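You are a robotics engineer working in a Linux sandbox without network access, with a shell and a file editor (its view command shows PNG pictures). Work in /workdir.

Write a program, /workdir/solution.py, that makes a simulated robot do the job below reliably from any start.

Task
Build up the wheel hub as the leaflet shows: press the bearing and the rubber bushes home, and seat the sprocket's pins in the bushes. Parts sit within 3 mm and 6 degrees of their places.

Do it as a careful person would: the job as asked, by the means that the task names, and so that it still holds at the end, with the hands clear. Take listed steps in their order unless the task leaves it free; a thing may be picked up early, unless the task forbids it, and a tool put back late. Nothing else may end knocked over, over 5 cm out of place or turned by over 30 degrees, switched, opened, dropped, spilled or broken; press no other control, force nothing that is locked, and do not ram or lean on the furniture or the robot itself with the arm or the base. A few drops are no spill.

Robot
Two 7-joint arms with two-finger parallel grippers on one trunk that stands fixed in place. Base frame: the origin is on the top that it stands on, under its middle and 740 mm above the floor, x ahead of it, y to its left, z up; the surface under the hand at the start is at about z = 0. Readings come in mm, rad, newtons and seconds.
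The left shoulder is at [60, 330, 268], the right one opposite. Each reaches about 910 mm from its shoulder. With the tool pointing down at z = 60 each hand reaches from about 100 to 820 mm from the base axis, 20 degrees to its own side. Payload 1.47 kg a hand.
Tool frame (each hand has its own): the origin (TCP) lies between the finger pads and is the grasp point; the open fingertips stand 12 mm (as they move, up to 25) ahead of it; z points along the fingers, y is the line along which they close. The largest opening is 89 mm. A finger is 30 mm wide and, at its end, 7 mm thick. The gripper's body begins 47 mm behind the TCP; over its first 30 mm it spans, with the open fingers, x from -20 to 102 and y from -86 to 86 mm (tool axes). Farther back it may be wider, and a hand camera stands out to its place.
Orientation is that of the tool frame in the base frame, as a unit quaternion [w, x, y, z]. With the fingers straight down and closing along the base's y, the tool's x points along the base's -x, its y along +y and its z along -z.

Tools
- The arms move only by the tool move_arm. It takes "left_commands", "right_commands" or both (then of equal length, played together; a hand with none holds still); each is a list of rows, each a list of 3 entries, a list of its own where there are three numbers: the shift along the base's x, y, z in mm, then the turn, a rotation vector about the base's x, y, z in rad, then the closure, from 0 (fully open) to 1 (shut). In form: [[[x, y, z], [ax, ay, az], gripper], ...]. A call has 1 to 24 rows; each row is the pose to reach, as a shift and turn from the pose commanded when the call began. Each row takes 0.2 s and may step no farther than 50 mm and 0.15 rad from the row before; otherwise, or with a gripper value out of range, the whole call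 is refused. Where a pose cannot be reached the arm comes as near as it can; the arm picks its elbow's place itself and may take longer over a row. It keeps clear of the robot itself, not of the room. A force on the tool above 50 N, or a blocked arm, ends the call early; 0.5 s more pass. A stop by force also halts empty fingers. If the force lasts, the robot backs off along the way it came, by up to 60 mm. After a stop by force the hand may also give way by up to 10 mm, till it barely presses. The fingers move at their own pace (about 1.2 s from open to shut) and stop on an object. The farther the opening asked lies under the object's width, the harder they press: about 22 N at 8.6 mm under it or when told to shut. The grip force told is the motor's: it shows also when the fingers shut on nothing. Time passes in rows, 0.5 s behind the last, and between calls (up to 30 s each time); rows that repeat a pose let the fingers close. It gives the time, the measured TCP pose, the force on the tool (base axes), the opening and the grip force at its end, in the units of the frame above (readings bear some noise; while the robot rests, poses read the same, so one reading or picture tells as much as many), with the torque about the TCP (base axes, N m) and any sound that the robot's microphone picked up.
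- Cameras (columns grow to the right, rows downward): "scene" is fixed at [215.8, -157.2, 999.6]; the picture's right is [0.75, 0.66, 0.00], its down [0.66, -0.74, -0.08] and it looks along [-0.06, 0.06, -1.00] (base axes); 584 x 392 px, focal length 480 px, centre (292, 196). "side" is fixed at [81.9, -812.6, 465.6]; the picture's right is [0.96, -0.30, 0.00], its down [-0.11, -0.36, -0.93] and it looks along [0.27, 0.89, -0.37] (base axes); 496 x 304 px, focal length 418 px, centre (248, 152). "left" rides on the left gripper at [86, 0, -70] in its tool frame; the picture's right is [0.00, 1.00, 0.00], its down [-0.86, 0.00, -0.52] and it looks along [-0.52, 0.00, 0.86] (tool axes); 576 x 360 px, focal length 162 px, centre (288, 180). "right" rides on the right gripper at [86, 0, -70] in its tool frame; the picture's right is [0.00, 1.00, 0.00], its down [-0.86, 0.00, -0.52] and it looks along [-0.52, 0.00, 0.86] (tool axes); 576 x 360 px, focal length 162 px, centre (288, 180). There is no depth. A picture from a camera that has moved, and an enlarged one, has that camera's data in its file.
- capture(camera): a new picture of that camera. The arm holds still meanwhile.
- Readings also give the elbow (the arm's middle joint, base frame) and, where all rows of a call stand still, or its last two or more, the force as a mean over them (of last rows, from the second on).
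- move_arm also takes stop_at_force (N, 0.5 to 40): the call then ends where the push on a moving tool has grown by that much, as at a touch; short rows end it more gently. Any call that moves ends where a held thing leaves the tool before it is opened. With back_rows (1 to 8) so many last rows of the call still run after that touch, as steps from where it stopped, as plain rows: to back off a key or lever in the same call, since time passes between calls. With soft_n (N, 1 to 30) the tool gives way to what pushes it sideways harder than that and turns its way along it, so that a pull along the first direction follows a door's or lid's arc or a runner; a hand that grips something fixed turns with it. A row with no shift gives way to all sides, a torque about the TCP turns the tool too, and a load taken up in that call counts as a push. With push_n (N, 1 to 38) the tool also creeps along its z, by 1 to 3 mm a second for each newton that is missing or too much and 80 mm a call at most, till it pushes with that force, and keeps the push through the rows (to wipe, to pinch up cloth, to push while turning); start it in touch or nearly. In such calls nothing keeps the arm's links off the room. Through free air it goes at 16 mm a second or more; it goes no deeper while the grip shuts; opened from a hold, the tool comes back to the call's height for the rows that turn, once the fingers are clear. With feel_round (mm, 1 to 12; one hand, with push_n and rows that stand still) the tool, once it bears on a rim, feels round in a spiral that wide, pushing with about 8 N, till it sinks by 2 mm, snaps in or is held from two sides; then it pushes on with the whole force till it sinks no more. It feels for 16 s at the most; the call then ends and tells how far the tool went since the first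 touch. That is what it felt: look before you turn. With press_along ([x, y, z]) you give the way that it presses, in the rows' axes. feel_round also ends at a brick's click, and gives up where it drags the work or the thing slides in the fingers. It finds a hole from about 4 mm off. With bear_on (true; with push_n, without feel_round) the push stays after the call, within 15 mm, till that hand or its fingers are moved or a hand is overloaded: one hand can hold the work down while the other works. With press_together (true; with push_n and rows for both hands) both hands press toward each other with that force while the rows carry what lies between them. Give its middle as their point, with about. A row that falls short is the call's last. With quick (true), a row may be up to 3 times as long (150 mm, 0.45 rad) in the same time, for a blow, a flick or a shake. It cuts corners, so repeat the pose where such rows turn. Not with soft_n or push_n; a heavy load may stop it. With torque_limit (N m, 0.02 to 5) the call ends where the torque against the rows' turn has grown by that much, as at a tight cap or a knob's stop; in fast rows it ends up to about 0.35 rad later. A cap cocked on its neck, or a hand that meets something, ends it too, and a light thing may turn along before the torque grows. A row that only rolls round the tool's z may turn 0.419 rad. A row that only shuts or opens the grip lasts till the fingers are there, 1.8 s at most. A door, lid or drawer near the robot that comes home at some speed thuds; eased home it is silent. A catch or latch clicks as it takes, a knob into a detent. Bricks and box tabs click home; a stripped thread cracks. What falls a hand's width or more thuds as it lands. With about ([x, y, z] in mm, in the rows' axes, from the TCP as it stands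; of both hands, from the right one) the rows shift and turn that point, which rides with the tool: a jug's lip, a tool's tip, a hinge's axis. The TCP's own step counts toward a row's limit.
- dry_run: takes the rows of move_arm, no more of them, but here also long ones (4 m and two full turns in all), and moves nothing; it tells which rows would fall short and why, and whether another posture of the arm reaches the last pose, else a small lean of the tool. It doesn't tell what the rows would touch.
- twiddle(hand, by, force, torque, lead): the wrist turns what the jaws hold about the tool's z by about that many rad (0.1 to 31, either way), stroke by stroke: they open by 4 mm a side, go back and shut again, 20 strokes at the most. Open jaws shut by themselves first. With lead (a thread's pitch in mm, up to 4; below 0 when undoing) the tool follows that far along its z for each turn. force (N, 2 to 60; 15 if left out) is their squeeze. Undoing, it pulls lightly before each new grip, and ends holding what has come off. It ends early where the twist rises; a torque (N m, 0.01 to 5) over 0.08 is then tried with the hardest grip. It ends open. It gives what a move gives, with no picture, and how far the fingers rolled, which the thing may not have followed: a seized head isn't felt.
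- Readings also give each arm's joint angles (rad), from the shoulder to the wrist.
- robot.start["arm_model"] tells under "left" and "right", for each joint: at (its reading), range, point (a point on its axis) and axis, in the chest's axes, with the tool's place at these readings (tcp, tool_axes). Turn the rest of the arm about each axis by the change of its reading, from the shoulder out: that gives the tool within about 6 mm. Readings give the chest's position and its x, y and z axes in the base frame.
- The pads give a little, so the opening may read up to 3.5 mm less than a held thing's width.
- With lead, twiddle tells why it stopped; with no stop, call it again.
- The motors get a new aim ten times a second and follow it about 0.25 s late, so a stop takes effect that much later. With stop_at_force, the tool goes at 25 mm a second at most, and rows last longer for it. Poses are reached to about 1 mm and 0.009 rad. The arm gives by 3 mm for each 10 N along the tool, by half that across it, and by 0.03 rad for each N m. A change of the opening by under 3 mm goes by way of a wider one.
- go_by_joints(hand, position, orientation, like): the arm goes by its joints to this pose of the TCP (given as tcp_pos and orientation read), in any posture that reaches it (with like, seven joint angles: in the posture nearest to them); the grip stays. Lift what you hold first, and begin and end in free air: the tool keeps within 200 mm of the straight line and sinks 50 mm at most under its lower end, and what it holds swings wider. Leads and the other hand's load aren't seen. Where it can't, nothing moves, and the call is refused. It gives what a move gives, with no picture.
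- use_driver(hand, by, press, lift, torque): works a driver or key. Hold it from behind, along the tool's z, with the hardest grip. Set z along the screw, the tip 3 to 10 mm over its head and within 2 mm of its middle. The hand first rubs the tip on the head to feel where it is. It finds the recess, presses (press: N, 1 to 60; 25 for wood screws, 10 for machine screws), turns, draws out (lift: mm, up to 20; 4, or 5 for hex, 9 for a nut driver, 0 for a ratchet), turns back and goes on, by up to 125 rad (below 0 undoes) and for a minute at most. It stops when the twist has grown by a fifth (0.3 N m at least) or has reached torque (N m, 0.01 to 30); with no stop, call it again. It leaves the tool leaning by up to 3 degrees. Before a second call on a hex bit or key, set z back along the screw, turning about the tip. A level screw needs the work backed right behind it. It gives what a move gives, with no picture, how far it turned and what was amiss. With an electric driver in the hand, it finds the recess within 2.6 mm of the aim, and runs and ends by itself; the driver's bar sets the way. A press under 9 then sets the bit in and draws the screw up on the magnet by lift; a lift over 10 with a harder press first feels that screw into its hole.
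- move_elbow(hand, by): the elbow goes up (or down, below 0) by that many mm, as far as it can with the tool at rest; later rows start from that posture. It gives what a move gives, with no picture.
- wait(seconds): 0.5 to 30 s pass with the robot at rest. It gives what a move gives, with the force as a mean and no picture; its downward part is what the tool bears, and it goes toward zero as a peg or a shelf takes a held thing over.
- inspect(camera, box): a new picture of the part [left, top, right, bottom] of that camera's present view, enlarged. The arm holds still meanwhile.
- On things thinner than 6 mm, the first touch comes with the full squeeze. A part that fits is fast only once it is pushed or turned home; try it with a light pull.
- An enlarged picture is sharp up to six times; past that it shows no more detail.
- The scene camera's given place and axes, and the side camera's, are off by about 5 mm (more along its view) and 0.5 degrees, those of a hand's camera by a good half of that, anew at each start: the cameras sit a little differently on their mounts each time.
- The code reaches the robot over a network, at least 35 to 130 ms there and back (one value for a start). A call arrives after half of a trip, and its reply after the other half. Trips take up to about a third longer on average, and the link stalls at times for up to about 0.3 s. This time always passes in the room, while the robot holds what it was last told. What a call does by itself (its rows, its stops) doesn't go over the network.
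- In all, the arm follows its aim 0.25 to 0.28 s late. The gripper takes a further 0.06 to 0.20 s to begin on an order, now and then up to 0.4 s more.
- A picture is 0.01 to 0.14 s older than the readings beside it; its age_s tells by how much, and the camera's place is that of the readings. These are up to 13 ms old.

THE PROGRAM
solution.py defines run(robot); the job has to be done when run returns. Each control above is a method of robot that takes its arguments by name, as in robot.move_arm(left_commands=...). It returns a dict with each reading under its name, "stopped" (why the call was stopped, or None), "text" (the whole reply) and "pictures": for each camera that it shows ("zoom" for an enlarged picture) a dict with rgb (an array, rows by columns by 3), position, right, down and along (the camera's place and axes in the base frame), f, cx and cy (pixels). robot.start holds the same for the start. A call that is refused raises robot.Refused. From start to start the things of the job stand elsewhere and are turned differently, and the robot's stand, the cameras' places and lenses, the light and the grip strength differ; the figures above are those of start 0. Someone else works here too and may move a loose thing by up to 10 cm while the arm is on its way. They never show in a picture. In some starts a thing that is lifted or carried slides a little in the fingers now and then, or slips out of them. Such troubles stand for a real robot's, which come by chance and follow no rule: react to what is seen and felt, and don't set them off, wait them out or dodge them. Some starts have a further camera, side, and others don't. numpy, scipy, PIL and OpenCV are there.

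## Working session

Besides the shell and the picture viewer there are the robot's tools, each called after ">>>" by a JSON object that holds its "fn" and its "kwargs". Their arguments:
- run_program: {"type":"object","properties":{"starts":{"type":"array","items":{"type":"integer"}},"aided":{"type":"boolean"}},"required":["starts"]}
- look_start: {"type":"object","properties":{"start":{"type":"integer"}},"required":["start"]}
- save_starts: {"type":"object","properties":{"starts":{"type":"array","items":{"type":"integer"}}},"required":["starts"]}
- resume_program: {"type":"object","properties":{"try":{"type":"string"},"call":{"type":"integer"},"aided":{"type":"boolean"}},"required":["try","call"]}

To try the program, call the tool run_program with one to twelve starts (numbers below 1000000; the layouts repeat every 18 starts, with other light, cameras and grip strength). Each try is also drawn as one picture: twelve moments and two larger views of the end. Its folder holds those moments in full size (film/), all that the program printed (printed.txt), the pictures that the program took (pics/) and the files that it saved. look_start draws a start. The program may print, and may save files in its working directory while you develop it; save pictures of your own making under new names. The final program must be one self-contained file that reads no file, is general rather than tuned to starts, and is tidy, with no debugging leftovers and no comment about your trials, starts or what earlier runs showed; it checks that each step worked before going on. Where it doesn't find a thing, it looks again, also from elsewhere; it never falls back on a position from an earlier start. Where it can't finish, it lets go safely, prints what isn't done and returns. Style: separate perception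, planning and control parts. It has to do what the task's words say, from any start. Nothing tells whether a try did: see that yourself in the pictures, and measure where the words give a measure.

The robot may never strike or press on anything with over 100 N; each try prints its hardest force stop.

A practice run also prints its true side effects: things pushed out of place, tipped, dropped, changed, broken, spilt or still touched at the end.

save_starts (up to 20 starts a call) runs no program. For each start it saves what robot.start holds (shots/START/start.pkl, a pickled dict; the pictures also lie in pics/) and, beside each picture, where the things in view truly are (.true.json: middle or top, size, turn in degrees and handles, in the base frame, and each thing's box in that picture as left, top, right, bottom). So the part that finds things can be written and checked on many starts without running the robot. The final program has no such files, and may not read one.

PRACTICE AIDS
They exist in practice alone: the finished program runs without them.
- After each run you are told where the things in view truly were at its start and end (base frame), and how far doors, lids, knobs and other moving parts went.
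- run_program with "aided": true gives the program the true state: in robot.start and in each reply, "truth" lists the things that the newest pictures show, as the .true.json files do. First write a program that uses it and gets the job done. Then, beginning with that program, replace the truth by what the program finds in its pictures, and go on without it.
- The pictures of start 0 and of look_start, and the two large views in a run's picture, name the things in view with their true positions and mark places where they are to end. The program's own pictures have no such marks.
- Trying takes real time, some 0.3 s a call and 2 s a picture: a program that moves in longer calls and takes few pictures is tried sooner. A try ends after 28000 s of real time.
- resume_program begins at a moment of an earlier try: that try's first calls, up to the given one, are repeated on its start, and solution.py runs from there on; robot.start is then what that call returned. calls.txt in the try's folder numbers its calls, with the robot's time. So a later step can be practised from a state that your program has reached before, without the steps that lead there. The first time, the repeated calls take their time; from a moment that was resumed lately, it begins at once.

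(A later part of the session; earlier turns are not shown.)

View /workdir/tmp/a.png

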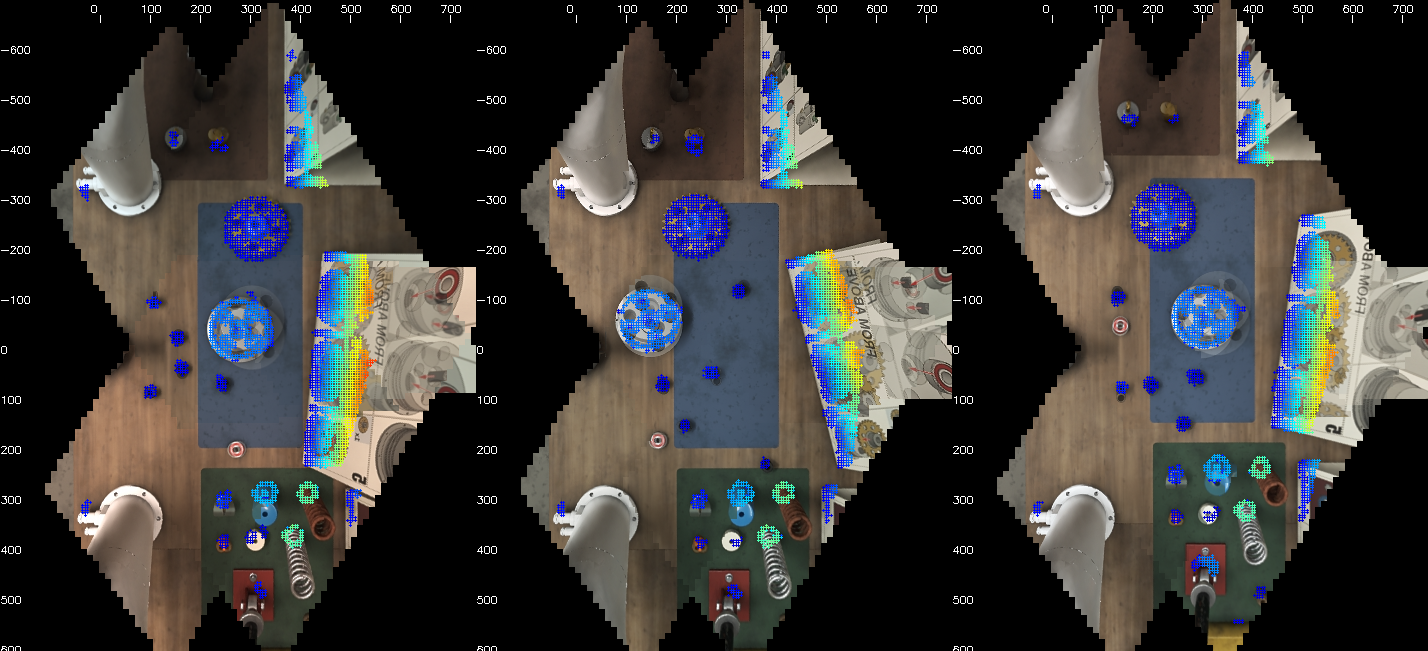

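```bash
cd /workdir && wc -l src/*.py && cat src/a_head.py src/b_view.py
```

```text
  262 src/a_head.py
  186 src/b_view.py
  168 src/c_fit.py
  206 src/d_find.py
  462 src/e_plan.py
  152 src/f_arms.py
  414 src/g_job.py
 1850 total
"""Build up the wheel hub: spacer tube, bearing, four rubber bushes, sprocket.

Perception  finds the parts and the obstacles in pictures of the hand cameras.
Planning    chooses the hand, the grasp and a path that is clear of the obstacles.
Control     moves the arms, by feel where they touch, and checks each step.

Lengths are in mm and angles in rad, in the base frame unless a name says otherwise.
"""
from copy import copy
from dataclasses import dataclass, replace
from functools import cached_property, lru_cache
from itertools import combinations, product

import cv2
import numpy as np
from scipy import ndimage
from scipy.optimize import least_squares
from scipy.spatial import cKDTree
from scipy.spatial.transform import Rotation

HANDS = ("left", "right")
OTHER = {"left": "right", "right": "left"}
UP = np.array([0.0, 0.0, 1.0])
QUARTER = np.pi / 2

# Outer radius, bore radius and height of each part.
SIZE = {
    "hub": (55.9, 9.3, 56.0),
    "tube": (8.95, 6.25, 34.0),
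    "bearing": (15.9, 5.95, 10.0),
    "bush": (10.95, 5.75, 22.0),
    "sprocket": (60.0, 8.35, 42.0),
}
HUB_TOP = 56.0
HUB_FLANGE = 66.0
SEAT_RADIUS = 16.15
POCKET_RADIUS = 11.27
PITCH = 38.0            # radius of the circle of the pockets, and of the sprocket's pins
SEAL_RADII = (8.62, 13.38)  # the bearing's red seal
FACE_RINGS = {"tube": (6.25,), "bearing": (5.9, *SEAL_RADII), "bush": (5.75, 9.85)}     # edges on an end face
CHAMFER = {"tube": (0.75, 1.5), "bearing": (0.6, 0.6), "bush": (1.15, 2.0)}      # across and along the axis
BOSS_RADIUS, BOSS_TOP_RADIUS = 20.0, 19.1
COLLAR_RADIUS = 25.6
HOLE_RADIUS, HOLE_PITCH = 7.4, 40.0     # the sprocket's holes, between its pins
TEETH = 28
TOOTH = ([0.0, 0.19, 0.31, 0.44, 0.56, 0.69, 0.81, 1.0],        # from a tip to a valley
         [60.0, 59.5, 58.2, 56.1, 54.6, 53.5, 52.9, 52.5])
PLATE_TOP, NUT_TOP = 20.0, 23.4     # above the ends of the sprocket's pins

# Height of the rim that a part has to pass, and of its foot once it is home.
RIM = {"tube": 46.0, "bearing": 56.0, "bush": 56.0, "sprocket": 62.0}
HOME = {"tube": 12.0, "bearing": 46.0, "bush": 40.0, "sprocket": 47.0}


# ======================================================================================
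# Geometry
# ======================================================================================

def wrap(angle, period=2 * np.pi):
    return (angle + period / 2) % period - period / 2


def unit(v):
    return v / np.maximum(np.linalg.norm(v, axis=-1, keepdims=True), 1e-9)


def turn(vector):
    return Rotation.from_rotvec(vector).as_matrix()


def rotvec(matrix):
    return Rotation.from_matrix(matrix).as_rotvec()


def heading(v):
    return float(np.arctan2(v[1], v[0]))


def ray(angle):
    """Level unit vector(s) with the given heading."""
    angle = np.asarray(angle, float)
    return np.stack([np.cos(angle), np.sin(angle), np.zeros_like(angle)], -1)


def at_height(p, z):
    return np.array([p[0], p[1], z], float)


def apart(a, b):
    """Level distance between two points."""
    return float(np.hypot(a[0] - b[0], a[1] - b[1]))


@dataclass(frozen=True)
class Pose:
    """A place and three axes (the columns of R)."""
    p: np.ndarray
    R: np.ndarray

    def __matmul__(self, other):
        return Pose(self.p + self.R @ other.p, self.R @ other.R)

    def inverse(self):
        return Pose(-self.R.T @ self.p, self.R.T)

    def apply(self, points):
        return self.p + np.asarray(points) @ self.R.T

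    def local(self, points):
        return (np.asarray(points) - self.p) @ self.R

    def shifted(self, by):
        return Pose(self.p + by, self.R)

    @property
    def yaw(self):
        return heading(self.R[:, 0])

    @property
    def lean(self):
        """Angle between the z axis and the vertical, either way up."""
        return float(np.arccos(min(1.0, abs(self.R[2, 2]))))


def upright(p, yaw=0.0):
    return Pose(np.array(p, float), turn(yaw * UP))


def tool_axes(yaw, tilt=0.0):
    """Fingers down, the camera's side toward yaw; a tilt over 0 lowers the camera."""
    return turn(yaw * UP) @ np.diag([1.0, -1.0, -1.0]) @ turn([0.0, -tilt, 0.0])


@dataclass(eq=False)
class Part:
    """A part, with its pose at the middle of its axis. The yaw of the hub points at
    a pocket, that of the sprocket at a pin."""
    kind: str
    pose: Pose
    score: float = 0.0

    @property
    def p(self):
        return self.pose.p

    @property
    def fallen(self):
        return self.pose.lean > 0.17

    @property
    def half_height(self):
        radius, _, height = SIZE[self.kind]
        return height / 2 * np.cos(self.pose.lean) + (radius * np.sin(self.pose.lean) if self.fallen else 0)

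    @property
    def top(self):
        return self.p[2] + self.half_height

    @property
    def foot(self):
        return self.p[2] - self.half_height


def standing(kind, p, yaw=0.0, floor=0.0, score=0.0):
    return Part(kind, upright(at_height(p, floor + SIZE[kind][2] / 2), yaw), score)


def leaning(kind, p, direction, lean):
    return Part(kind, Pose(p, turn(direction * UP) @ turn([0.0, lean, 0.0])))


# ======================================================================================
# Solids: the parts, the hand and the robot's fixed pieces
# ======================================================================================

ORIGIN = upright([0.0, 0.0, 0.0])


def signed_distance(excess):
    return np.linalg.norm(np.maximum(excess, 0), axis=-1) + np.minimum(excess.max(-1), 0)


@dataclass(frozen=True)
class Box:
    pose: Pose
    low: tuple
    high: tuple

    def distance(self, points):
        v = self.pose.local(points)
        return signed_distance(np.maximum(self.low - v, v - self.high))

    def surface(self, step):
        ticks = [np.linspace(a, b, int(np.ceil((b - a) / step)) + 1) for a, b in zip(self.low, self.high)]
        v = np.stack(np.meshgrid(*ticks), -1).reshape(-1, 3)
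        return self.pose.apply(v[((v == self.low) | (v == self.high)).any(1)])


@dataclass(frozen=True)
class Cylinder:
    pose: Pose
    radius: float
    low: float
    high: float

    def distance(self, points):
        v = self.pose.local(points)
        axial = np.maximum(self.low - v[..., 2], v[..., 2] - self.high)
        return signed_distance(np.stack([np.hypot(v[..., 0], v[..., 1]) - self.radius, axial], -1))

    def surface(self, step):
        around = ray(np.linspace(0, 2 * np.pi, int(2 * np.pi * self.radius / step) + 4, endpoint=False))
        levels = np.linspace(self.low, self.high, int(np.ceil((self.high - self.low) / step)) + 1)
        return self.pose.apply((self.radius * around[:, None] + levels[:, None] * UP).reshape(-1, 3))


def part_solids(part):
    radius, _, height = SIZE[part.kind]
    foot, top = -height / 2, height / 2
    if part.kind == "sprocket":
        plate = foot + PLATE_TOP
        return [Cylinder(part.pose, BOSS_TOP_RADIUS, plate, top),
                Cylinder(part.pose, radius, plate - 5, plate),
                Cylinder(part.pose, PITCH + 6, foot, plate - 5)]
    solids = [Cylinder(part.pose, radius, foot, top)]
    if part.kind == "hub":
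        solids.append(Cylinder(part.pose, HUB_FLANGE, foot, foot + 10))
    return solids


def fingertip(gap):
    """How far the fingertips stand ahead of the TCP at this opening."""
    return float(np.interp(gap, [0, 32, 45, 65, 89], [24.5, 24.8, 23.5, 19.5, 12.0]))


def finger_solids(tool, gap):
    tip, inner = fingertip(gap), gap / 2
    steps = [(7, tip - 12, tip, 15), (13, tip - 38, tip - 12, 15), (22, -45, tip - 38, 12)]
    return [Box(tool, (-half, min(s * inner, s * (inner + thick)), back), (half, max(s * inner, s * (inner + thick)), front))
            for s in (-1, 1) for thick, back, front, half in steps]


def hand_solids(tool, gap):
    links, knuckles = gap / 2 + 36, float(np.interp(gap, [0, 36, 55, 89], [60, 70, 77, 86]))
    return finger_solids(tool, gap) + [
        Box(tool, (-9, -links, -45), (9, links, -30)),
        Box(tool, (-9, -knuckles, -75), (9, knuckles, -45)),
        Box(tool, (-26, -54, -85), (32, 54, -45)),
        Box(tool, (-58, -54, -185), (40, 56, -85)),
        Box(tool, (40, -15, -128), (80, 15, -90)),
        Box(tool, (76, -15, -102), (114, 15, -65)),
        Cylinder(tool, 62, -310, -185),
    ]


WRIST_BACK, WRIST_OFFSET = 247.0, 76.0      # the wrist's joint, behind the TCP and off the tool's axis
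CAMERA = np.array([86.0, 0.0, -70.0])       # in the tool's frame
POST = [Cylinder(ORIGIN, 50, 0, 40), Cylinder(ORIGIN, 31, 40, 88), Box(ORIGIN, (-105, -26, 88), (70, 26, 106)),
        Cylinder(Pose(np.array([-5.0, 0.0, 106.0]), turn([0.0, -0.226, 0.0])), 20, 0, 600)]
SHOULDER = {"left": np.array([60.0, 330.0, 268.0]), "right": np.array([60.0, -330.0, 268.0])}
ARM_BASES = [Cylinder(upright(at_height(p, 0)), radius, 0, top)
             for p in SHOULDER.values() for radius, top in ((64, 12), (54, 330))]


# ======================================================================================
# Perception: pictures
# ======================================================================================

class Mount:
    """How a camera really sits, as a shift and a turn in its own axes."""

    def __init__(self):
        self.offset = np.zeros(6)
        self.measured = False


class View:
    """A picture with its camera, and the robot's solids that hide a part of it.
    The camera's pose follows the mount's calibration."""

    def __init__(self, picture, mount):
        self.rgb = np.asarray(picture["rgb"], np.float32)
        axes = np.array([picture["right"], picture["down"], picture["along"]], float).T
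        self.given = Pose(np.array(picture["position"], float), Rotation.from_matrix(axes).as_matrix())
        self.f = float(picture["f"])
        self.centre = np.array([picture["cx"], picture["cy"]], float) - 0.5
        self.size = self.rgb.shape[1], self.rgb.shape[0]
        self.mount = mount
        self.screens = list(POST)

    @property
    def camera(self):
        return self.given @ Pose(self.mount.offset[:3], turn(self.mount.offset[3:]))

    @cached_property
    def tone(self):
        """Log brightness, in which an edge is as strong in shadow as in light."""
        return np.log(self.rgb + 20)

    @cached_property
    def edges(self):
        return edge_field(self.tone)

    def project(self, points):
        v = self.camera.local(points)
        return self.centre + self.f * v[..., :2] / np.maximum(v[..., 2:], 1e-3)

    def pixels_per_mm(self, point):
        return self.f / max(self.camera.local(point)[2], 20.0)

    def sees(self, uv, margin=2):
        width, height = self.size
        return ((uv[..., 0] > margin) & (uv[..., 0] < width - 1 - margin)
                & (uv[..., 1] > margin) & (uv[..., 1] < height - 1 - margin))

    def hidden(self, points, solids, margin):
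        """Which points lie behind one of the solids, grown by the margin."""
        eye = self.camera.p
        hidden = np.zeros(len(points), bool)
        toward = unit(eye - points)
        for solid in solids:
            near, far = np.zeros(len(points)), np.linalg.norm(eye - points, axis=1)
            for _ in range(22):     # the distance to a convex solid has one minimum along a ray
                probes = np.stack([(near + far) / 2 - 0.02, (near + far) / 2 + 0.02])
                before, after = solid.distance(points + probes[..., None] * toward)
                near, far = np.where(after < before, probes[0], near), np.where(after < before, far, probes[1])
                if (far - near).max() < 1.0:
                    break
            hidden |= np.minimum(before, after) < margin
        return hidden

    def behind(self, solids):
        """The same picture, with more things known to hide a part of it."""
        view = copy(self)
        view.screens = self.screens + solids
        return view

    def plane(self, z):
        """Homography from (x, y) at height z to pixels."""
        camera = self.camera
        lens = np.array([[self.f, 0, self.centre[0]], [0, self.f, self.centre[1]], [0, 0, 1]])
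        return lens @ camera.R.T @ np.array([[1, 0, -camera.p[0]], [0, 1, -camera.p[1]], [0, 0, z - camera.p[2]]])

    def from_above(self, grid, z):
        """The tone as a map of the plane at height z."""
        shrink = grid.cell * self.f / max(self.camera.p[2] - z, 20.0)
        image = cv2.GaussianBlur(self.tone, (0, 0), 0.35 * shrink) if shrink > 1.5 else self.tone
        return cv2.warpPerspective(image, self.plane(z) @ grid.to_world, grid.shape[::-1],
                                   flags=cv2.INTER_LINEAR | cv2.WARP_INVERSE_MAP, borderMode=cv2.BORDER_REPLICATE)

    def covers(self, grid, z):
        """Which cells at height z the picture shows."""
        points = grid.points(z)[::6, ::6]
        flat = points.reshape(-1, 3)
        shown = self.sees(self.project(flat)) & (self.camera.local(flat)[:, 2] > 1)
        shown[shown] = ~self.hidden(flat[shown], self.screens, 1.0) if shown.any() else False
        coarse = shown.reshape(points.shape[:2])
        rows, columns = (np.minimum((np.arange(n) + 3) // 6, m - 1) for n, m in zip(grid.shape, coarse.shape))
        return coarse[np.ix_(rows, columns)]


class HandView(View):
    """A picture of a hand's camera, placed by the tool's reading, with the fingers that it shows."""

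    def __init__(self, picture, mount, tool, camera_in_tool, gap):
        super().__init__(picture, mount)
        self.tool, self.given = tool, tool @ camera_in_tool
        self.screens += finger_solids(tool, gap)


class Grid:
    """Cells over a rectangle of the table: rows go along y, columns along x."""

    def __init__(self, low, high, cell):
        self.low, self.cell = np.array(low[:2], float), cell
        self.shape = tuple(int((high[k] - low[k]) / cell) + 1 for k in (1, 0))
        self.to_world = np.array([[cell, 0, low[0]], [0, cell, low[1]], [0, 0, 1]], float)

    def points(self, z=0.0):
        rows, columns = np.indices(self.shape)
        return np.stack([self.low[0] + self.cell * columns, self.low[1] + self.cell * rows,
                         np.full(self.shape, float(z))], -1)

    def peaks(self, scores, least, spacing, most):
        """The best local maxima of a map, as (place, row, column)."""
        width = 2 * int(spacing / self.cell) + 1
        rows, columns = np.nonzero((scores >= ndimage.maximum_filter(scores, width)) & (scores > least))
        order = np.argsort(-scores[rows, columns])[:most]
        return [(np.array([*(self.low + self.cell * np.array([c, r])), 0.0]), r, c)
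                for r, c in zip(rows[order], columns[order])]


def sample(image, uv):
    """Values of an image at the pixel places uv, of any shape."""
    flat = uv.reshape(-1, 2).astype(np.float32)
    padded = np.resize(flat, (-(-len(flat) // 1024), 1024, 2))
    values = cv2.remap(image, padded, None, cv2.INTER_LINEAR, borderMode=cv2.BORDER_REPLICATE)
    return values.reshape(-1, *image.shape[2:])[:len(flat)].reshape(*uv.shape[:-1], *image.shape[2:])


def channel_sum(image):
    return cv2.transform(image, np.ones((1, 3), np.float32))


def edge_field(tone):
    """Cosine and sine of twice the direction across the edges; near 0 where there is no edge."""
    smooth = cv2.GaussianBlur(tone, (0, 0), 0.8)
    gx, gy = (cv2.Sobel(smooth, -1, dx, 1 - dx, scale=0.125) for dx in (1, 0))
    xx, yy, xy = channel_sum(gx * gx), channel_sum(gy * gy), channel_sum(gx * gy)
    floor = np.clip(12 * np.median(xx + yy), 0.02 ** 2, 0.06 ** 2)
    return np.dstack([xx - yy, 2 * xy]) / (xx + yy + floor)[..., None]


def raised_points(reference, partners, top=275.0):
    """Stereo by a sweep of level planes: the points that stand above the table,
    in the frame of the reference camera."""
    def blur(a):
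        return cv2.boxFilter(a, -1, (5, 5))

    def detail(image):
        mean = blur(image)
        return mean, np.maximum(blur(channel_sum(image * image)) - channel_sum(mean * mean), 0)

    camera = reference.camera
    heights = camera.p[2] - 1 / np.linspace(1 / (camera.p[2] + 10), 1 / (camera.p[2] - top), 110)
    base = cv2.GaussianBlur(reference.rgb, (0, 0), 0.7)
    others = [cv2.GaussianBlur(view.rgb, (0, 0), 0.7) for view in partners]
    base_mean, base_variance = detail(base)
    agreement = np.zeros((len(heights), *base_variance.shape), np.float32)
    for level, z in enumerate(heights):
        for view, image in zip(partners, others):
            warp = view.plane(z) @ np.linalg.inv(reference.plane(z))
            moved = cv2.warpPerspective(image, warp, reference.size, flags=cv2.INTER_LINEAR | cv2.WARP_INVERSE_MAP)
            mean, variance = detail(moved)
            shared = blur(channel_sum(base * moved)) - channel_sum(base_mean * mean)
            colour = channel_sum(cv2.absdiff(base_mean, mean)) / (channel_sum(base_mean + mean) + 60)
            agreement[level] += (2 * shared / (base_variance + variance + 12) - colour) / len(partners)
    best = agreement.argmax(0)
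    score = agreement.max(0)
    on_table = agreement[heights < 9].max(0)
    for near in range(-3, 4):
        np.put_along_axis(agreement, np.clip(best + near, 0, len(heights) - 1)[None], -1, 0)
    sure = (score > 0.6) & (score > on_table + 0.15) & (score > agreement.max(0) + 0.08) & (heights[best] > 14)
    levels = np.where(sure, best, -100).astype(np.int16)
    cv2.filterSpeckles(levels, -100, 25, 2)
    rows, columns = np.nonzero(levels >= 0)
    rays = np.c_[(np.c_[columns, rows] - reference.centre) / reference.f, np.ones(len(rows))]
    return rays * ((heights[levels[rows, columns]] - camera.p[2]) / (rays @ camera.R[2]))[:, None]
```

```bash
cd /workdir && cat src/c_*.py
```

```text
# ======================================================================================
# Perception: fitting a part's outline to pictures
# ======================================================================================

def arc(radius, z, centre=(0, 0), start=0.0, end=2 * np.pi):
    """Points along an arc, with their tangents."""
    count = int(np.clip((end - start) * radius / 1.8, 3, 96))
    angles = start + (end - start) * (np.arange(count) + 0.5) / count
    return at_height(centre, z) + radius * ray(angles), ray(angles + QUARTER)


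def teeth(z):
    def edge(angles):
        phase = np.abs(wrap(angles * TEETH)) / np.pi
        return z * UP + np.interp(phase, *TOOTH)[:, None] * ray(angles)

    angles = 2 * np.pi / TEETH * (np.arange(TEETH)[:, None] + [-0.24, -0.17, 0.17, 0.24, 0.5]).ravel()
    return edge(angles), unit(edge(angles + 0.004) - edge(angles - 0.004))


def sleeve_lines(kind, eye):
    """The silhouette of a chamfered sleeve and the rings on the end that faces the eye, in its own frame."""
    radius, _, height = SIZE[kind]
    inward, length = CHAMFER[kind]
    end = np.copysign(height / 2, eye[2])
    shoulder = end - np.copysign(length, end)
    facing, distance = heading(eye), max(np.hypot(eye[0], eye[1]), 1.0)
    rise = (abs(eye[2]) - height / 2) / distance
    wall = np.arccos(min(1.0, radius / distance))       # the wall is seen this far round, the chamfers so much more or less
    upper, lower = (np.arccos(np.clip(radius / distance + sign * rise * inward / length, -1, 1)) for sign in (-1, 1))
    arcs = [(radius, shoulder, wall, upper), (radius, -shoulder, lower, wall), (radius - inward, -end, 0.0, lower)]
    lines = []
    if rise > 0.25:
        lines += [arc(r, end) for r in FACE_RINGS[kind]]
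    if rise <= 0.25 or max(FACE_RINGS[kind]) < radius - inward - 0.5:
        arcs.append((radius - inward, end, upper, np.pi))
    for side in (-1, 1):
        lines += [arc(r, z, start=facing + min(side * a, side * b), end=facing + max(side * a, side * b))
                  for r, z, a, b in arcs if b - a > 0.25]
        if wall > 0.3:
            along = np.linspace(-shoulder, shoulder, int(height / 2.5))[:, None] * UP
            lines.append((radius * ray(facing + side * wall) + along, np.tile(UP, (len(along), 1))))
    return lines


def outline(part, eye):
    """The edges that a part turns toward the eye, as points and tangents in the base frame."""
    radius, bore, height = SIZE[part.kind]
    top = height / 2
    if part.kind == "hub":
        lines = [arc(radius, top), arc(SEAT_RADIUS, top)]
        lines += [arc(POCKET_RADIUS, top, PITCH * ray(k * QUARTER)) for k in range(4)]
    elif part.kind == "sprocket":
        plate = PLATE_TOP - top
        lines = [teeth(plate), arc(BOSS_TOP_RADIUS, top), arc(bore, top), arc(COLLAR_RADIUS, plate)]
        lines += [arc(HOLE_RADIUS, plate, HOLE_PITCH * ray((k + 0.5) * QUARTER)) for k in range(4)]
    else:
        lines = sleeve_lines(part.kind, part.pose.local(eye))
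    points, tangents = (np.concatenate(column) for column in zip(*lines))
    return part.pose.apply(points), tangents @ part.pose.R.T


def visible_outline(view, parts, others=()):
    """The outline of a group of parts, without what they or anything else hide."""
    points, tangents = [], []
    for part in parts:
        p, t = outline(part, view.camera.p)
        own = part_solids(part)[:1] if part.kind == "sprocket" else []
        fellows = [solid for other in parts if other is not part for solid in part_solids(other)]
        around = [solid for other in others for solid in part_solids(other)]
        keep = view.sees(view.project(p), 3)
        if keep.any():
            keep[keep] = ~(view.hidden(p[keep], own + fellows, -0.4) | view.hidden(p[keep], view.screens + around, 1.2))
        points.append(p[keep])
        tangents.append(t[keep])
    return np.concatenate(points), np.concatenate(tangents)


def across(view, points, tangents):
    """Pixel places of outline points, and the picture's direction across the outline."""
    uv = view.project(points)
    along = unit(view.project(points + 0.1 * tangents) - uv)
    return uv, along[..., ::-1] * [1, -1]


def edge_match(view, uv, normals):
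    """From 1 where the picture has an edge that runs as expected to 0 or less where not."""
    field = sample(view.edges, uv)
    nx, ny = normals[..., 0], normals[..., 1]
    return (field[..., 0] * (nx * nx - ny * ny) + field[..., 1] * 2 * nx * ny) * view.sees(uv)


def nearest_edges(view, uv, normals, reach):
    """Along each normal, the clearest edge within reach: its pixel place and its weight."""
    steps = np.arange(-reach - 2.0, reach + 2.01, 0.5)
    profile = sample(view.tone, uv[:, None] + steps[:, None] * normals[:, None])
    slope = np.linalg.norm(ndimage.gaussian_filter1d(profile, 1.6, axis=1, order=1), axis=-1)
    crest = (slope[:, 1:-1] >= slope[:, :-2]) & (slope[:, 1:-1] > slope[:, 2:]) & (np.abs(steps[1:-1]) <= reach)
    merit = crest * np.sqrt(slope[:, 1:-1]) * np.exp(-0.7 * (steps[1:-1] / reach) ** 2)
    rows, k = np.arange(len(uv)), merit.argmax(1) + 1
    close = steps[k, None] + np.arange(-2.5, 2.6, 0.5)
    rise = (np.diff(sample(view.rgb, uv[:, None] + close[..., None] * normals[:, None]), axis=1) ** 2).sum(-1) + 1e-6
    found = uv + ((rise * (close[:, 1:] - 0.25)).sum(1) / rise.sum(1))[:, None] * normals
    return found, np.clip(edge_match(view, found, normals), 0, 1) * crest[rows, k - 1]


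ON_TABLE = (30, 30, 0, 0, 0, 0.3)       # how far a fit may shift and turn a part; 0: not at all
MOUNT_PLAY = (2.0, 2.0, 4.0, 0.004, 0.004)


def carried(parts, motion):
    return [replace(part, pose=motion @ part.pose) for part in parts]


def slide_onto(views, parts, span, axes=np.eye(3)[:2], others=()):
    """The group shifted, by up to span along two axes, to where it matches the edges best."""
    ticks = np.linspace(-span, span, 2 * int(np.clip(span / 0.7, 4, 20)) + 1)
    shifts = np.stack(np.meshgrid(ticks, ticks), -1).reshape(-1, 2) @ axes
    total = -0.5 * (np.linalg.norm(shifts, axis=1) / span) ** 2
    for view in views:
        points, tangents = visible_outline(view, parts, others)
        if len(points):
            total += edge_match(view, view.project(points + shifts[:, None]), across(view, points, tangents)[1]).sum(1)
    return carried(parts, upright(shifts[total.argmax()]))


def fit(views, parts, play=ON_TABLE, axes=np.eye(3), others=(), mount=None, reaches=(2.5, 1.2, 0.7)):
    """Move a rigid group of parts onto the edges in the pictures, and with it the given
    mount. The first part of the group comes back with the share of its outline that was found."""
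    free = np.flatnonzero(play)
    spread = np.r_[np.array(play, float)[free], MOUNT_PLAY if mount else []]
    pivot = parts[0].p
    level_axes = views[0].given.R[:2]       # a camera's turn about the vertical can't be told from the part's

    def motion(x):
        values, six = x * spread, np.zeros(6)
        six[free] = values[:len(free)]
        if mount:
            mount.offset = np.r_[values[-5:-2], values[-2:] @ level_axes]
        rotation = turn(axes @ six[3:])
        return Pose(pivot + axes @ six[:3] - rotation @ pivot, rotation)

    x = np.zeros(len(spread))
    now = motion(x)
    outlines = [(view, *visible_outline(view, parts, others)) for view in views]
    outlines = [entry for entry in outlines if len(entry[1]) > 10]
    if not outlines:
        return replace(parts[0], score=0.0)
    for reach in reaches:
        matches = []
        for view, points, tangents in outlines:
            uv, normals = across(view, now.apply(points), tangents @ now.R.T)
            pixels = max(reach * view.pixels_per_mm(pivot), 1.5)
            found, weight = nearest_edges(view, uv, normals, pixels)
            matches.append((view, points, normals, found, weight * 3 / pixels))

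        def misfit(x):
            now = motion(x)
            off = np.concatenate([weight * ((view.project(now.apply(points)) - found) * normals).sum(1)
                                  for view, points, normals, found, weight in matches])
            return np.r_[np.sign(off) * np.sqrt(np.log1p(off ** 2)), x]

        x = least_squares(misfit, x, max_nfev=12).x
        now = motion(x)
    match = [edge_match(view, *across(view, now.apply(points), tangents @ now.R.T)) for view, points, tangents in outlines]
    return replace(carried(parts, now)[0], score=float(np.concatenate(match).mean()))
```

```bash
cd /workdir && cat src/d_find.py src/f_arms.py
```

```text
# ======================================================================================
# Perception: finding the parts
# ======================================================================================

# The circles by which a flat-topped part is first spotted: (height, radius) of those round
# its axis, and (height, radius, pitch, angle from the part's yaw) of its four holes.
RINGS = {"hub": [(56.0, 55.9), (56.0, SEAT_RADIUS)],
         "sprocket": [(42.0, BOSS_TOP_RADIUS), (42.0, 8.35), (PLATE_TOP, COLLAR_RADIUS)],
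         "bearing": [(10.0, SEAL_RADII[0]), (10.0, SEAL_RADII[1]), (9.0, 16.0)]}
HOLES = {"hub": (56.0, POCKET_RADIUS, PITCH, 0.0), "sprocket": (PLATE_TOP, HOLE_RADIUS, HOLE_PITCH, QUARTER / 2)}
LEAST_SCORE = {"hub": 0.45, "sprocket": 0.5, "bearing": 0.5, "bush": 0.55, "tube": 0.55}


def polar_grid(radius, cell):
    ticks = np.arange(-int(radius / cell) - 2, int(radius / cell) + 3) * cell
    x, y = np.meshgrid(ticks, ticks)
    return np.hypot(x, y), np.arctan2(y, x)


def ring_map(field, radius, cell):
    """How well the edges round each cell form a circle of this radius."""
    distance, angle = polar_grid(radius, cell)
    band = np.maximum(0, 1 - np.abs(distance - radius) / (1.2 * cell))
    kernels = [(band * wave(2 * angle) / band.sum()).astype(np.float32) for wave in (np.cos, np.sin)]
    return sum(cv2.filter2D(field[..., k], -1, kernels[k]) for k in (0, 1))


def band_mean(image, inner, outer, cell):
    distance, _ = polar_grid(outer, cell)
    band = ((distance >= inner) & (distance <= outer)).astype(np.float32)
    return cv2.filter2D(image, -1, band / band.sum())


def pooled(views, grid, z, measure):
    """The mean of a map over the pictures that show each cell."""
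    total, count = 0.0, 0.0
    for view in views:
        shown = view.covers(grid, z)
        if shown.any():
            total, count = total + measure(view) * shown, count + shown
    return total / (count + 0.05) + np.zeros(grid.shape, np.float32)


def spot_flat(views, grid, kind, most):
    """Likely poses of the hub, the sprocket or the bearing."""
    def rings(z, radius):
        return pooled(views, grid, z, lambda view: ring_map(edge_field(view.from_above(grid, z)), radius, grid.cell))

    score = sum(rings(z, radius) for z, radius in RINGS[kind]) / len(RINGS[kind])
    yaws = np.zeros(grid.shape)
    if kind in HOLES:
        z, radius, pitch, phase = HOLES[kind]
        holes, best = rings(z, radius).astype(np.float32), np.full(grid.shape, -1.0)
        for yaw in np.linspace(0, QUARTER, 36, endpoint=False):
            offsets = pitch / grid.cell * ray(yaw + phase + QUARTER * np.arange(4))
            four = sum(cv2.warpAffine(holes, np.array([[1, 0, -dx], [0, 1, -dy]]), grid.shape[::-1]) for dx, dy, _ in offsets) / 4
            yaws, best = np.where(four > best, yaw, yaws), np.maximum(four, best)
        score = (score + best) / 2
    return [standing(kind, place, yaws[row, column]) for place, row, column in grid.peaks(score, 0.1, 12, most)]


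def spot_blobs(views, grid, kind, most, heights=(13.0,)):
    """Places of things with the colour and about the size of a small part: red for the bearing, else dark."""
    def contrast(view, z):
        tone = view.from_above(grid, z)
        likeness = tone[..., 0] - tone[..., 1] if kind == "bearing" else -tone.max(2)
        core = 13 if kind == "bearing" else 9
        return band_mean(likeness, 0, core, grid.cell) - band_mean(likeness, core + 6, core + 14, grid.cell)

    maps = np.array([pooled(views, grid, z, lambda view: contrast(view, z)) for z in heights])
    return [at_height(place, heights[maps[:, row, column].argmax()])
            for place, row, column in grid.peaks(maps.max(0), 0.08, 10, most)]


def colour_at(views, points, percentile=50):
    """The colour of the points, over the pictures that show them."""
    seen = []
    for view in views:
        uv = view.project(points)
        seen.append(sample(view.rgb, uv)[view.sees(uv) & ~view.hidden(points, view.screens, 1.0)])
    seen = np.concatenate(seen)
    return np.percentile(seen, percentile, 0) if len(seen) else np.full(3, np.nan)


def right_colour(views, part):
    """The bearing has a red seal; a bush and the tube are darker than what lies round them."""
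    radius, _, height = SIZE[part.kind]
    if part.kind == "bearing":
        end = np.copysign(height / 2, part.pose.local(views[0].camera.p)[2])
        seal, race = (colour_at(views, part.pose.apply(arc(r, end)[0])) + 5 for r in (11.0, 14.4))
        return bool(seal[0] / seal[1] > 1.15 * race[0] / race[1])
    if part.kind in ("bush", "tube"):
        core = part.pose.apply(np.linspace(-0.35, 0.2, 12)[:, None] * height * UP)
        around = arc(radius + 12, part.p[2], part.p)[0]
        return bool(colour_at(views, core, 20).max() < 0.85 * colour_at(views, around).max())
    return True


def showing(views, point):
    return [view for view in views if view.sees(view.project(point), 6) and view.camera.local(point)[2] > 20
            and not view.hidden(point[None], view.screens, 0.0)[0]]


def credible(views, part):
    return part if part and part.score > LEAST_SCORE[part.kind] and right_colour(views, part) else None


def settle(views, guess, span, others=()):
    """The part fitted near a guess of its place, or None if the pictures don't bear it out."""
    views = showing(views, guess.p)
    if not views:
        return None
    play = (30, 30, 0, 0, 0, 0.3 if guess.kind in HOLES or guess.fallen else 0)
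    return credible(views, fit(views, slide_onto(views, [guess], span, others=others), play, others=others))


def best_of(parts):
    return max((part for part in parts if part), key=lambda part: part.score, default=None)


def find_flat(views, grid, kind, others=()):
    return best_of(settle(views, guess, 3, others) for guess in spot_flat(views, grid, kind, 4))


def find_dark(views, grid, others=(), most=16):
    """Bushes and tubes, the clearest first."""
    found = []
    for place in spot_blobs(views, grid, "bush", most + 8 * len(others)):
        if any(apart(place, other.p) < SIZE[other.kind][0] + 4 for other in others):
            continue
        part = best_of(settle(views, standing(kind, place), 9, others) for kind in ("bush", "tube"))
        if part and all(apart(part.p, other.p) > 12 for other in found):
            found.append(part)
    return sorted(found, key=lambda part: -part.score)


def find_parts(views, grid, assembly):
    """All the loose parts that the pictures show."""
    parts = []
    for kind in ("sprocket", "bearing"):
        if all(part.kind != kind for part in assembly):
            parts += filter(None, [find_flat(views, grid, kind, assembly + parts)])
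    return parts + find_dark(views, grid, assembly + parts)


def fit_any_way(views, kind, place):
    """The part near a place, whichever way its axis points."""
    views = showing(views, place)
    ticks = np.arange(-6.0, 6.1, 2.0)
    shifts = np.stack(np.meshgrid(ticks, ticks, ticks), -1).reshape(-1, 3)
    guesses = []
    for lean in np.radians(np.arange(0, 91, 15)) if views else ():
        span = np.pi if lean > 1.5 else 2 * np.pi
        for direction in np.linspace(0, span, int(span * np.sin(lean) / 0.28) + 1, endpoint=False):
            part = leaning(kind, place, direction, lean)
            total = -10.0 * (part.foot + shifts[:, 2] < -4)
            for view in views:
                points, tangents = (column[::2] for column in outline(part, view.camera.p))
                total += edge_match(view, view.project(points + shifts[:, None]), across(view, points, tangents)[1]).mean(1)
            guesses.append(Part(kind, part.pose.shifted(shifts[total.argmax()]), total.max() / len(views)))
    fits = []
    for part in sorted(guesses, key=lambda part: -part.score)[:4]:
        for reaches in ((3.5, 2.0), (1.5, 0.8)):
            part = fit(views, [part], (5, 5, 5, 0.3, 0.3, 0), part.pose.R, reaches=reaches)
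        fits.append(part)
    return best_of(part for part in fits if part.foot > -5 and np.linalg.norm(part.p - place) < 16)


def find_strays(views, grid, kind, others, heights, most=6):
    """Parts in any pose that aren't among the others, the clearest first, however faint."""
    solids = [solid for other in others for solid in part_solids(other)]
    views = [view.behind(solids) for view in views]
    fits = [fit_any_way(views, kind, place) for place in spot_blobs(views, grid, kind, most, heights)]
    fits = [part for part in fits if part and right_colour(views, part)
            and all(np.linalg.norm(part.p - other.p) > 10 for other in others)]
    return sorted(fits, key=lambda part: -part.score)


def confirm(view, part, others):
    """A part seen again from near by; a dark one that stands may prove to be of the other kind."""
    kinds = ("bush", "tube") if part.kind in ("bush", "tube") and not part.fallen else (part.kind,)
    guesses = [Part(kind, part.pose.shifted((SIZE[kind][2] - SIZE[part.kind][2]) / 2 * UP)) for kind in kinds]
    return best_of(settle([view], guess, 6 if part.fallen else 12, others) for guess in guesses)


def fit_in_hand(view, part):
    """The fingers square a part to their pads, but it may slide and swing between them."""
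    closing = view.tool.R[:, 1]
    axes = np.array([np.cross(closing, UP), closing, UP]).T
    if part.kind == "sprocket":
        twists = [Pose(part.p, turn(angle * UP) @ part.pose.R) for angle in np.radians(np.arange(-15, 16, 3))]
        return best_of(fit([view], [Part(part.kind, pose)], (3, 1.5, 3, 0.02, 0.06, 0.2), axes) for pose in twists)
    swings = [Pose(part.p, turn(angle * closing) @ part.pose.R) for angle in np.radians([0, -8, 8, -16, 16])]
    guesses = [slide_onto([view], [Part(part.kind, pose)], 8, axes.T[1:]) for pose in swings]
    return best_of(fit([view], guess, (3, 2, 5, 0, 0.15, 0), axes) for guess in guesses)


def fit_seated(views, part):
    """A part in its place in the hub, at whatever height it has come to rest; None if it isn't there."""
    wall = Cylinder(upright(at_height(part.p, 0)), 70, 0, min(RIM[part.kind], HUB_TOP) - 2.5)
    walled = [view.behind([wall]) for view in views]
    play = (0.5, 0.5, 3, 0, 0, 0.05 * (part.kind == "sprocket"))
    seen = best_of(fit(walled, [replace(part, pose=part.pose.shifted(up * UP))], play) for up in (0, 2, 4, 7, 10, 14))
    return seen if seen.score > LEAST_SCORE[part.kind] else None


# ======================================================================================
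# Control: the arms and their cameras
# ======================================================================================

class Setback(Exception):
    """A step didn't work out; it can be tried again."""


class Dropped(Setback):
    """The part has left the fingers."""


class Arms:
    """The robot's calls, in terms of poses."""

    def __init__(self, robot):
        self.robot = robot
        self.reading = robot.start
        self.opening = {hand: self.gap(hand) for hand in HANDS}
        self.load = dict.fromkeys(HANDS)
        self.mount = {hand: Mount() for hand in HANDS}
        self.lens = {}
        self.sounds = []

    def pose(self, hand):
        w, x, y, z = self.reading[hand + "_orientation"]
        return Pose(np.array(self.reading[hand + "_tcp_pos"], float), Rotation.from_quat([x, y, z, w]).as_matrix())

    def aim(self, hand):
        """The present pose, with the yaw counted as the last joint has turned."""
        aim = Aim.of(self.pose(hand))
        turned = aim.arm_heading(hand) + SIDE[hand] * self.reading[hand + "_joint angles"][6]
        return replace(aim, yaw=turned + wrap(aim.yaw - turned))

    def gap(self, hand):
        return float(self.reading[hand + "_finger_gap"])

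    def side_force(self, hand):
        return at_height(self.reading[hand + "_contact_force"], 0)

    def rows(self, hand, poses, base):
        closure = float(np.clip(1 - self.opening[hand] / FULL_GAP, 0, 1))
        return [[(pose.p - base.p).tolist(), rotvec(pose.R @ base.R.T).tolist(), closure] for pose in poses]

    def call(self, tool, **arguments):
        """One call, whose readings are kept; gives why it was stopped, if it was."""
        try:
            reply = self.reading = getattr(self.robot, tool)(**arguments)
        except self.robot.Refused as refusal:
            raise Setback(f"{tool} was refused: {refusal}") from refusal
        if reply.get("heard"):
            self.sounds.append(str(reply["heard"]))
        for hand, load in self.load.items():
            if load and (self.gap(hand) < 0.5 * load.width or "left the" in str(reply["stopped"])):
                self.load[hand] = None
                raise Dropped(f"the {load.kind} slipped out of the {hand} hand")
        return reply["stopped"]

    def send(self, commands, **options):
        return self.call("move_arm", **{hand + "_commands": rows for hand, rows in commands.items()}, **options)

    def follow(self, paths, rest=2, **options):
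        """Run through poses that are a row apart, with one hand or both."""
        count = max(len(path) for path in paths.values()) + rest
        paths = {hand: path + [path[-1]] * (count - len(path)) for hand, path in paths.items()}
        bases = {hand: self.pose(hand) for hand in paths}
        for first in range(0, count, 22):
            pieces = {hand: path[first:first + 22] for hand, path in paths.items()}
            stopped = self.send({hand: self.rows(hand, pieces[hand], bases[hand]) for hand in paths}, **options)
            if stopped:
                return stopped
            bases = {hand: piece[-1] for hand, piece in pieces.items()}
        return None

    def line(self, hand, goal, step=30.0, rest=2, **options):
        """Straight to a pose nearby."""
        start = self.pose(hand)
        shift, swing = goal.p - start.p, rotvec(goal.R @ start.R.T)
        count = int(max(np.linalg.norm(shift) / step, np.linalg.norm(swing) / 0.12)) + 1
        poses = [Pose(start.p + share * shift, turn(share * swing) @ start.R) for share in np.linspace(0, 1, count + 1)[1:]]
        return self.follow({hand: poses}, rest, **options)

    def settle(self, hand, goal, within=0.6):
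        """To a pose nearby, corrected till the hand is really there."""
        stopped = self.line(hand, goal, 12.0)
        for _ in range(3):
            now = self.pose(hand)
            if stopped or (apart(now.p, goal.p) < within and abs(now.p[2] - goal.p[2]) < 1.2):
                break
            stopped = self.line(hand, Pose(now.p + 0.65 * (goal.p - now.p), goal.R), rest=1)
        if stopped or np.linalg.norm(self.pose(hand).p - goal.p) > 4:
            raise Setback(f"the {hand} hand didn't get to its place")

    def feel_to(self, hand, goal, force, step=4.0):
        """Slowly to a pose, till something is touched; tells whether it was."""
        return bool(self.line(hand, goal, step, rest=1, stop_at_force=force))

    def bear_down(self, hand, force, aside=ORIGIN.p, **options):
        self.send({hand: self.rows(hand, [upright(aside)] * 5, ORIGIN)}, push_n=force, press_along=[0, 0, -1], **options)

    def ease_in(self, hand):
        """Under a light push, give way to a rim that presses the held part sideways."""
        aside = ORIGIN.p
        for _ in range(5):
            self.bear_down(hand, 3.5, aside)
            if np.linalg.norm(self.side_force(hand)) < 1.4:
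                break
            aside = 0.7 * unit(self.side_force(hand))

    def fingers(self, hand, opening):
        self.opening[hand] = opening
        self.send({hand: self.rows(hand, [ORIGIN] * 2, ORIGIN)})

    def lift_elbow(self, hand):
        """The arm lets its elbow drift sideways as it works; this puts it back on top."""
        self.call("move_elbow", hand=hand, by=150)

    def reaches(self, hand, corners):
        """Whether the arm could go by these corners."""
        poses = trace(hand, corners, 120.0, 0.6)[-24:]
        try:
            reply = self.robot.dry_run(**{hand + "_commands": self.rows(hand, poses, self.pose(hand))})
        except self.robot.Refused:
            return False
        return not any("fall short" in key and value for key, value in reply.items())

    def whole_view(self, hand):
        """The hand camera's picture at the start, with the camera's pose in the tool's frame."""
        if hand not in self.lens:
            view = View(self.robot.capture(camera=hand)["pictures"][hand], self.mount[hand])
            self.lens[hand] = view, self.pose(hand).inverse() @ view.given
        return self.lens[hand]

    def picture(self, hand, box):
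        """An enlarged picture of a box, given in shares of the hand camera's view."""
        whole, in_tool = self.whole_view(hand)
        pixels = np.round(np.array(box) * np.tile(whole.size, 2)).astype(int).tolist()
        picture = self.robot.inspect(camera=hand, box=pixels)["pictures"]["zoom"]
        return HandView(picture, self.mount[hand], self.pose(hand), in_tool, self.gap(hand))

    def look(self, hand, point, radius):
        """An enlarged picture of what lies within radius of a point."""
        whole, in_tool = self.whole_view(hand)
        camera = self.pose(hand) @ in_tool
        v = camera.local(point + radius * np.r_[ray(np.arange(12) * np.pi / 6), [UP / 3, -UP / 3]])
        shares = (whole.centre + whole.f * v[:, :2] / np.maximum(v[:, 2:], 10)) / whole.size
        low, high = np.clip(shares.min(0), 0, 1), np.clip(shares.max(0), 0, 1)
        half = np.clip((high - low).max(), 1 / 6, 1) / 2
        middle = np.clip((low + high) / 2, half, 1 - half)
        return self.picture(hand, np.r_[middle - half, middle + half])
```

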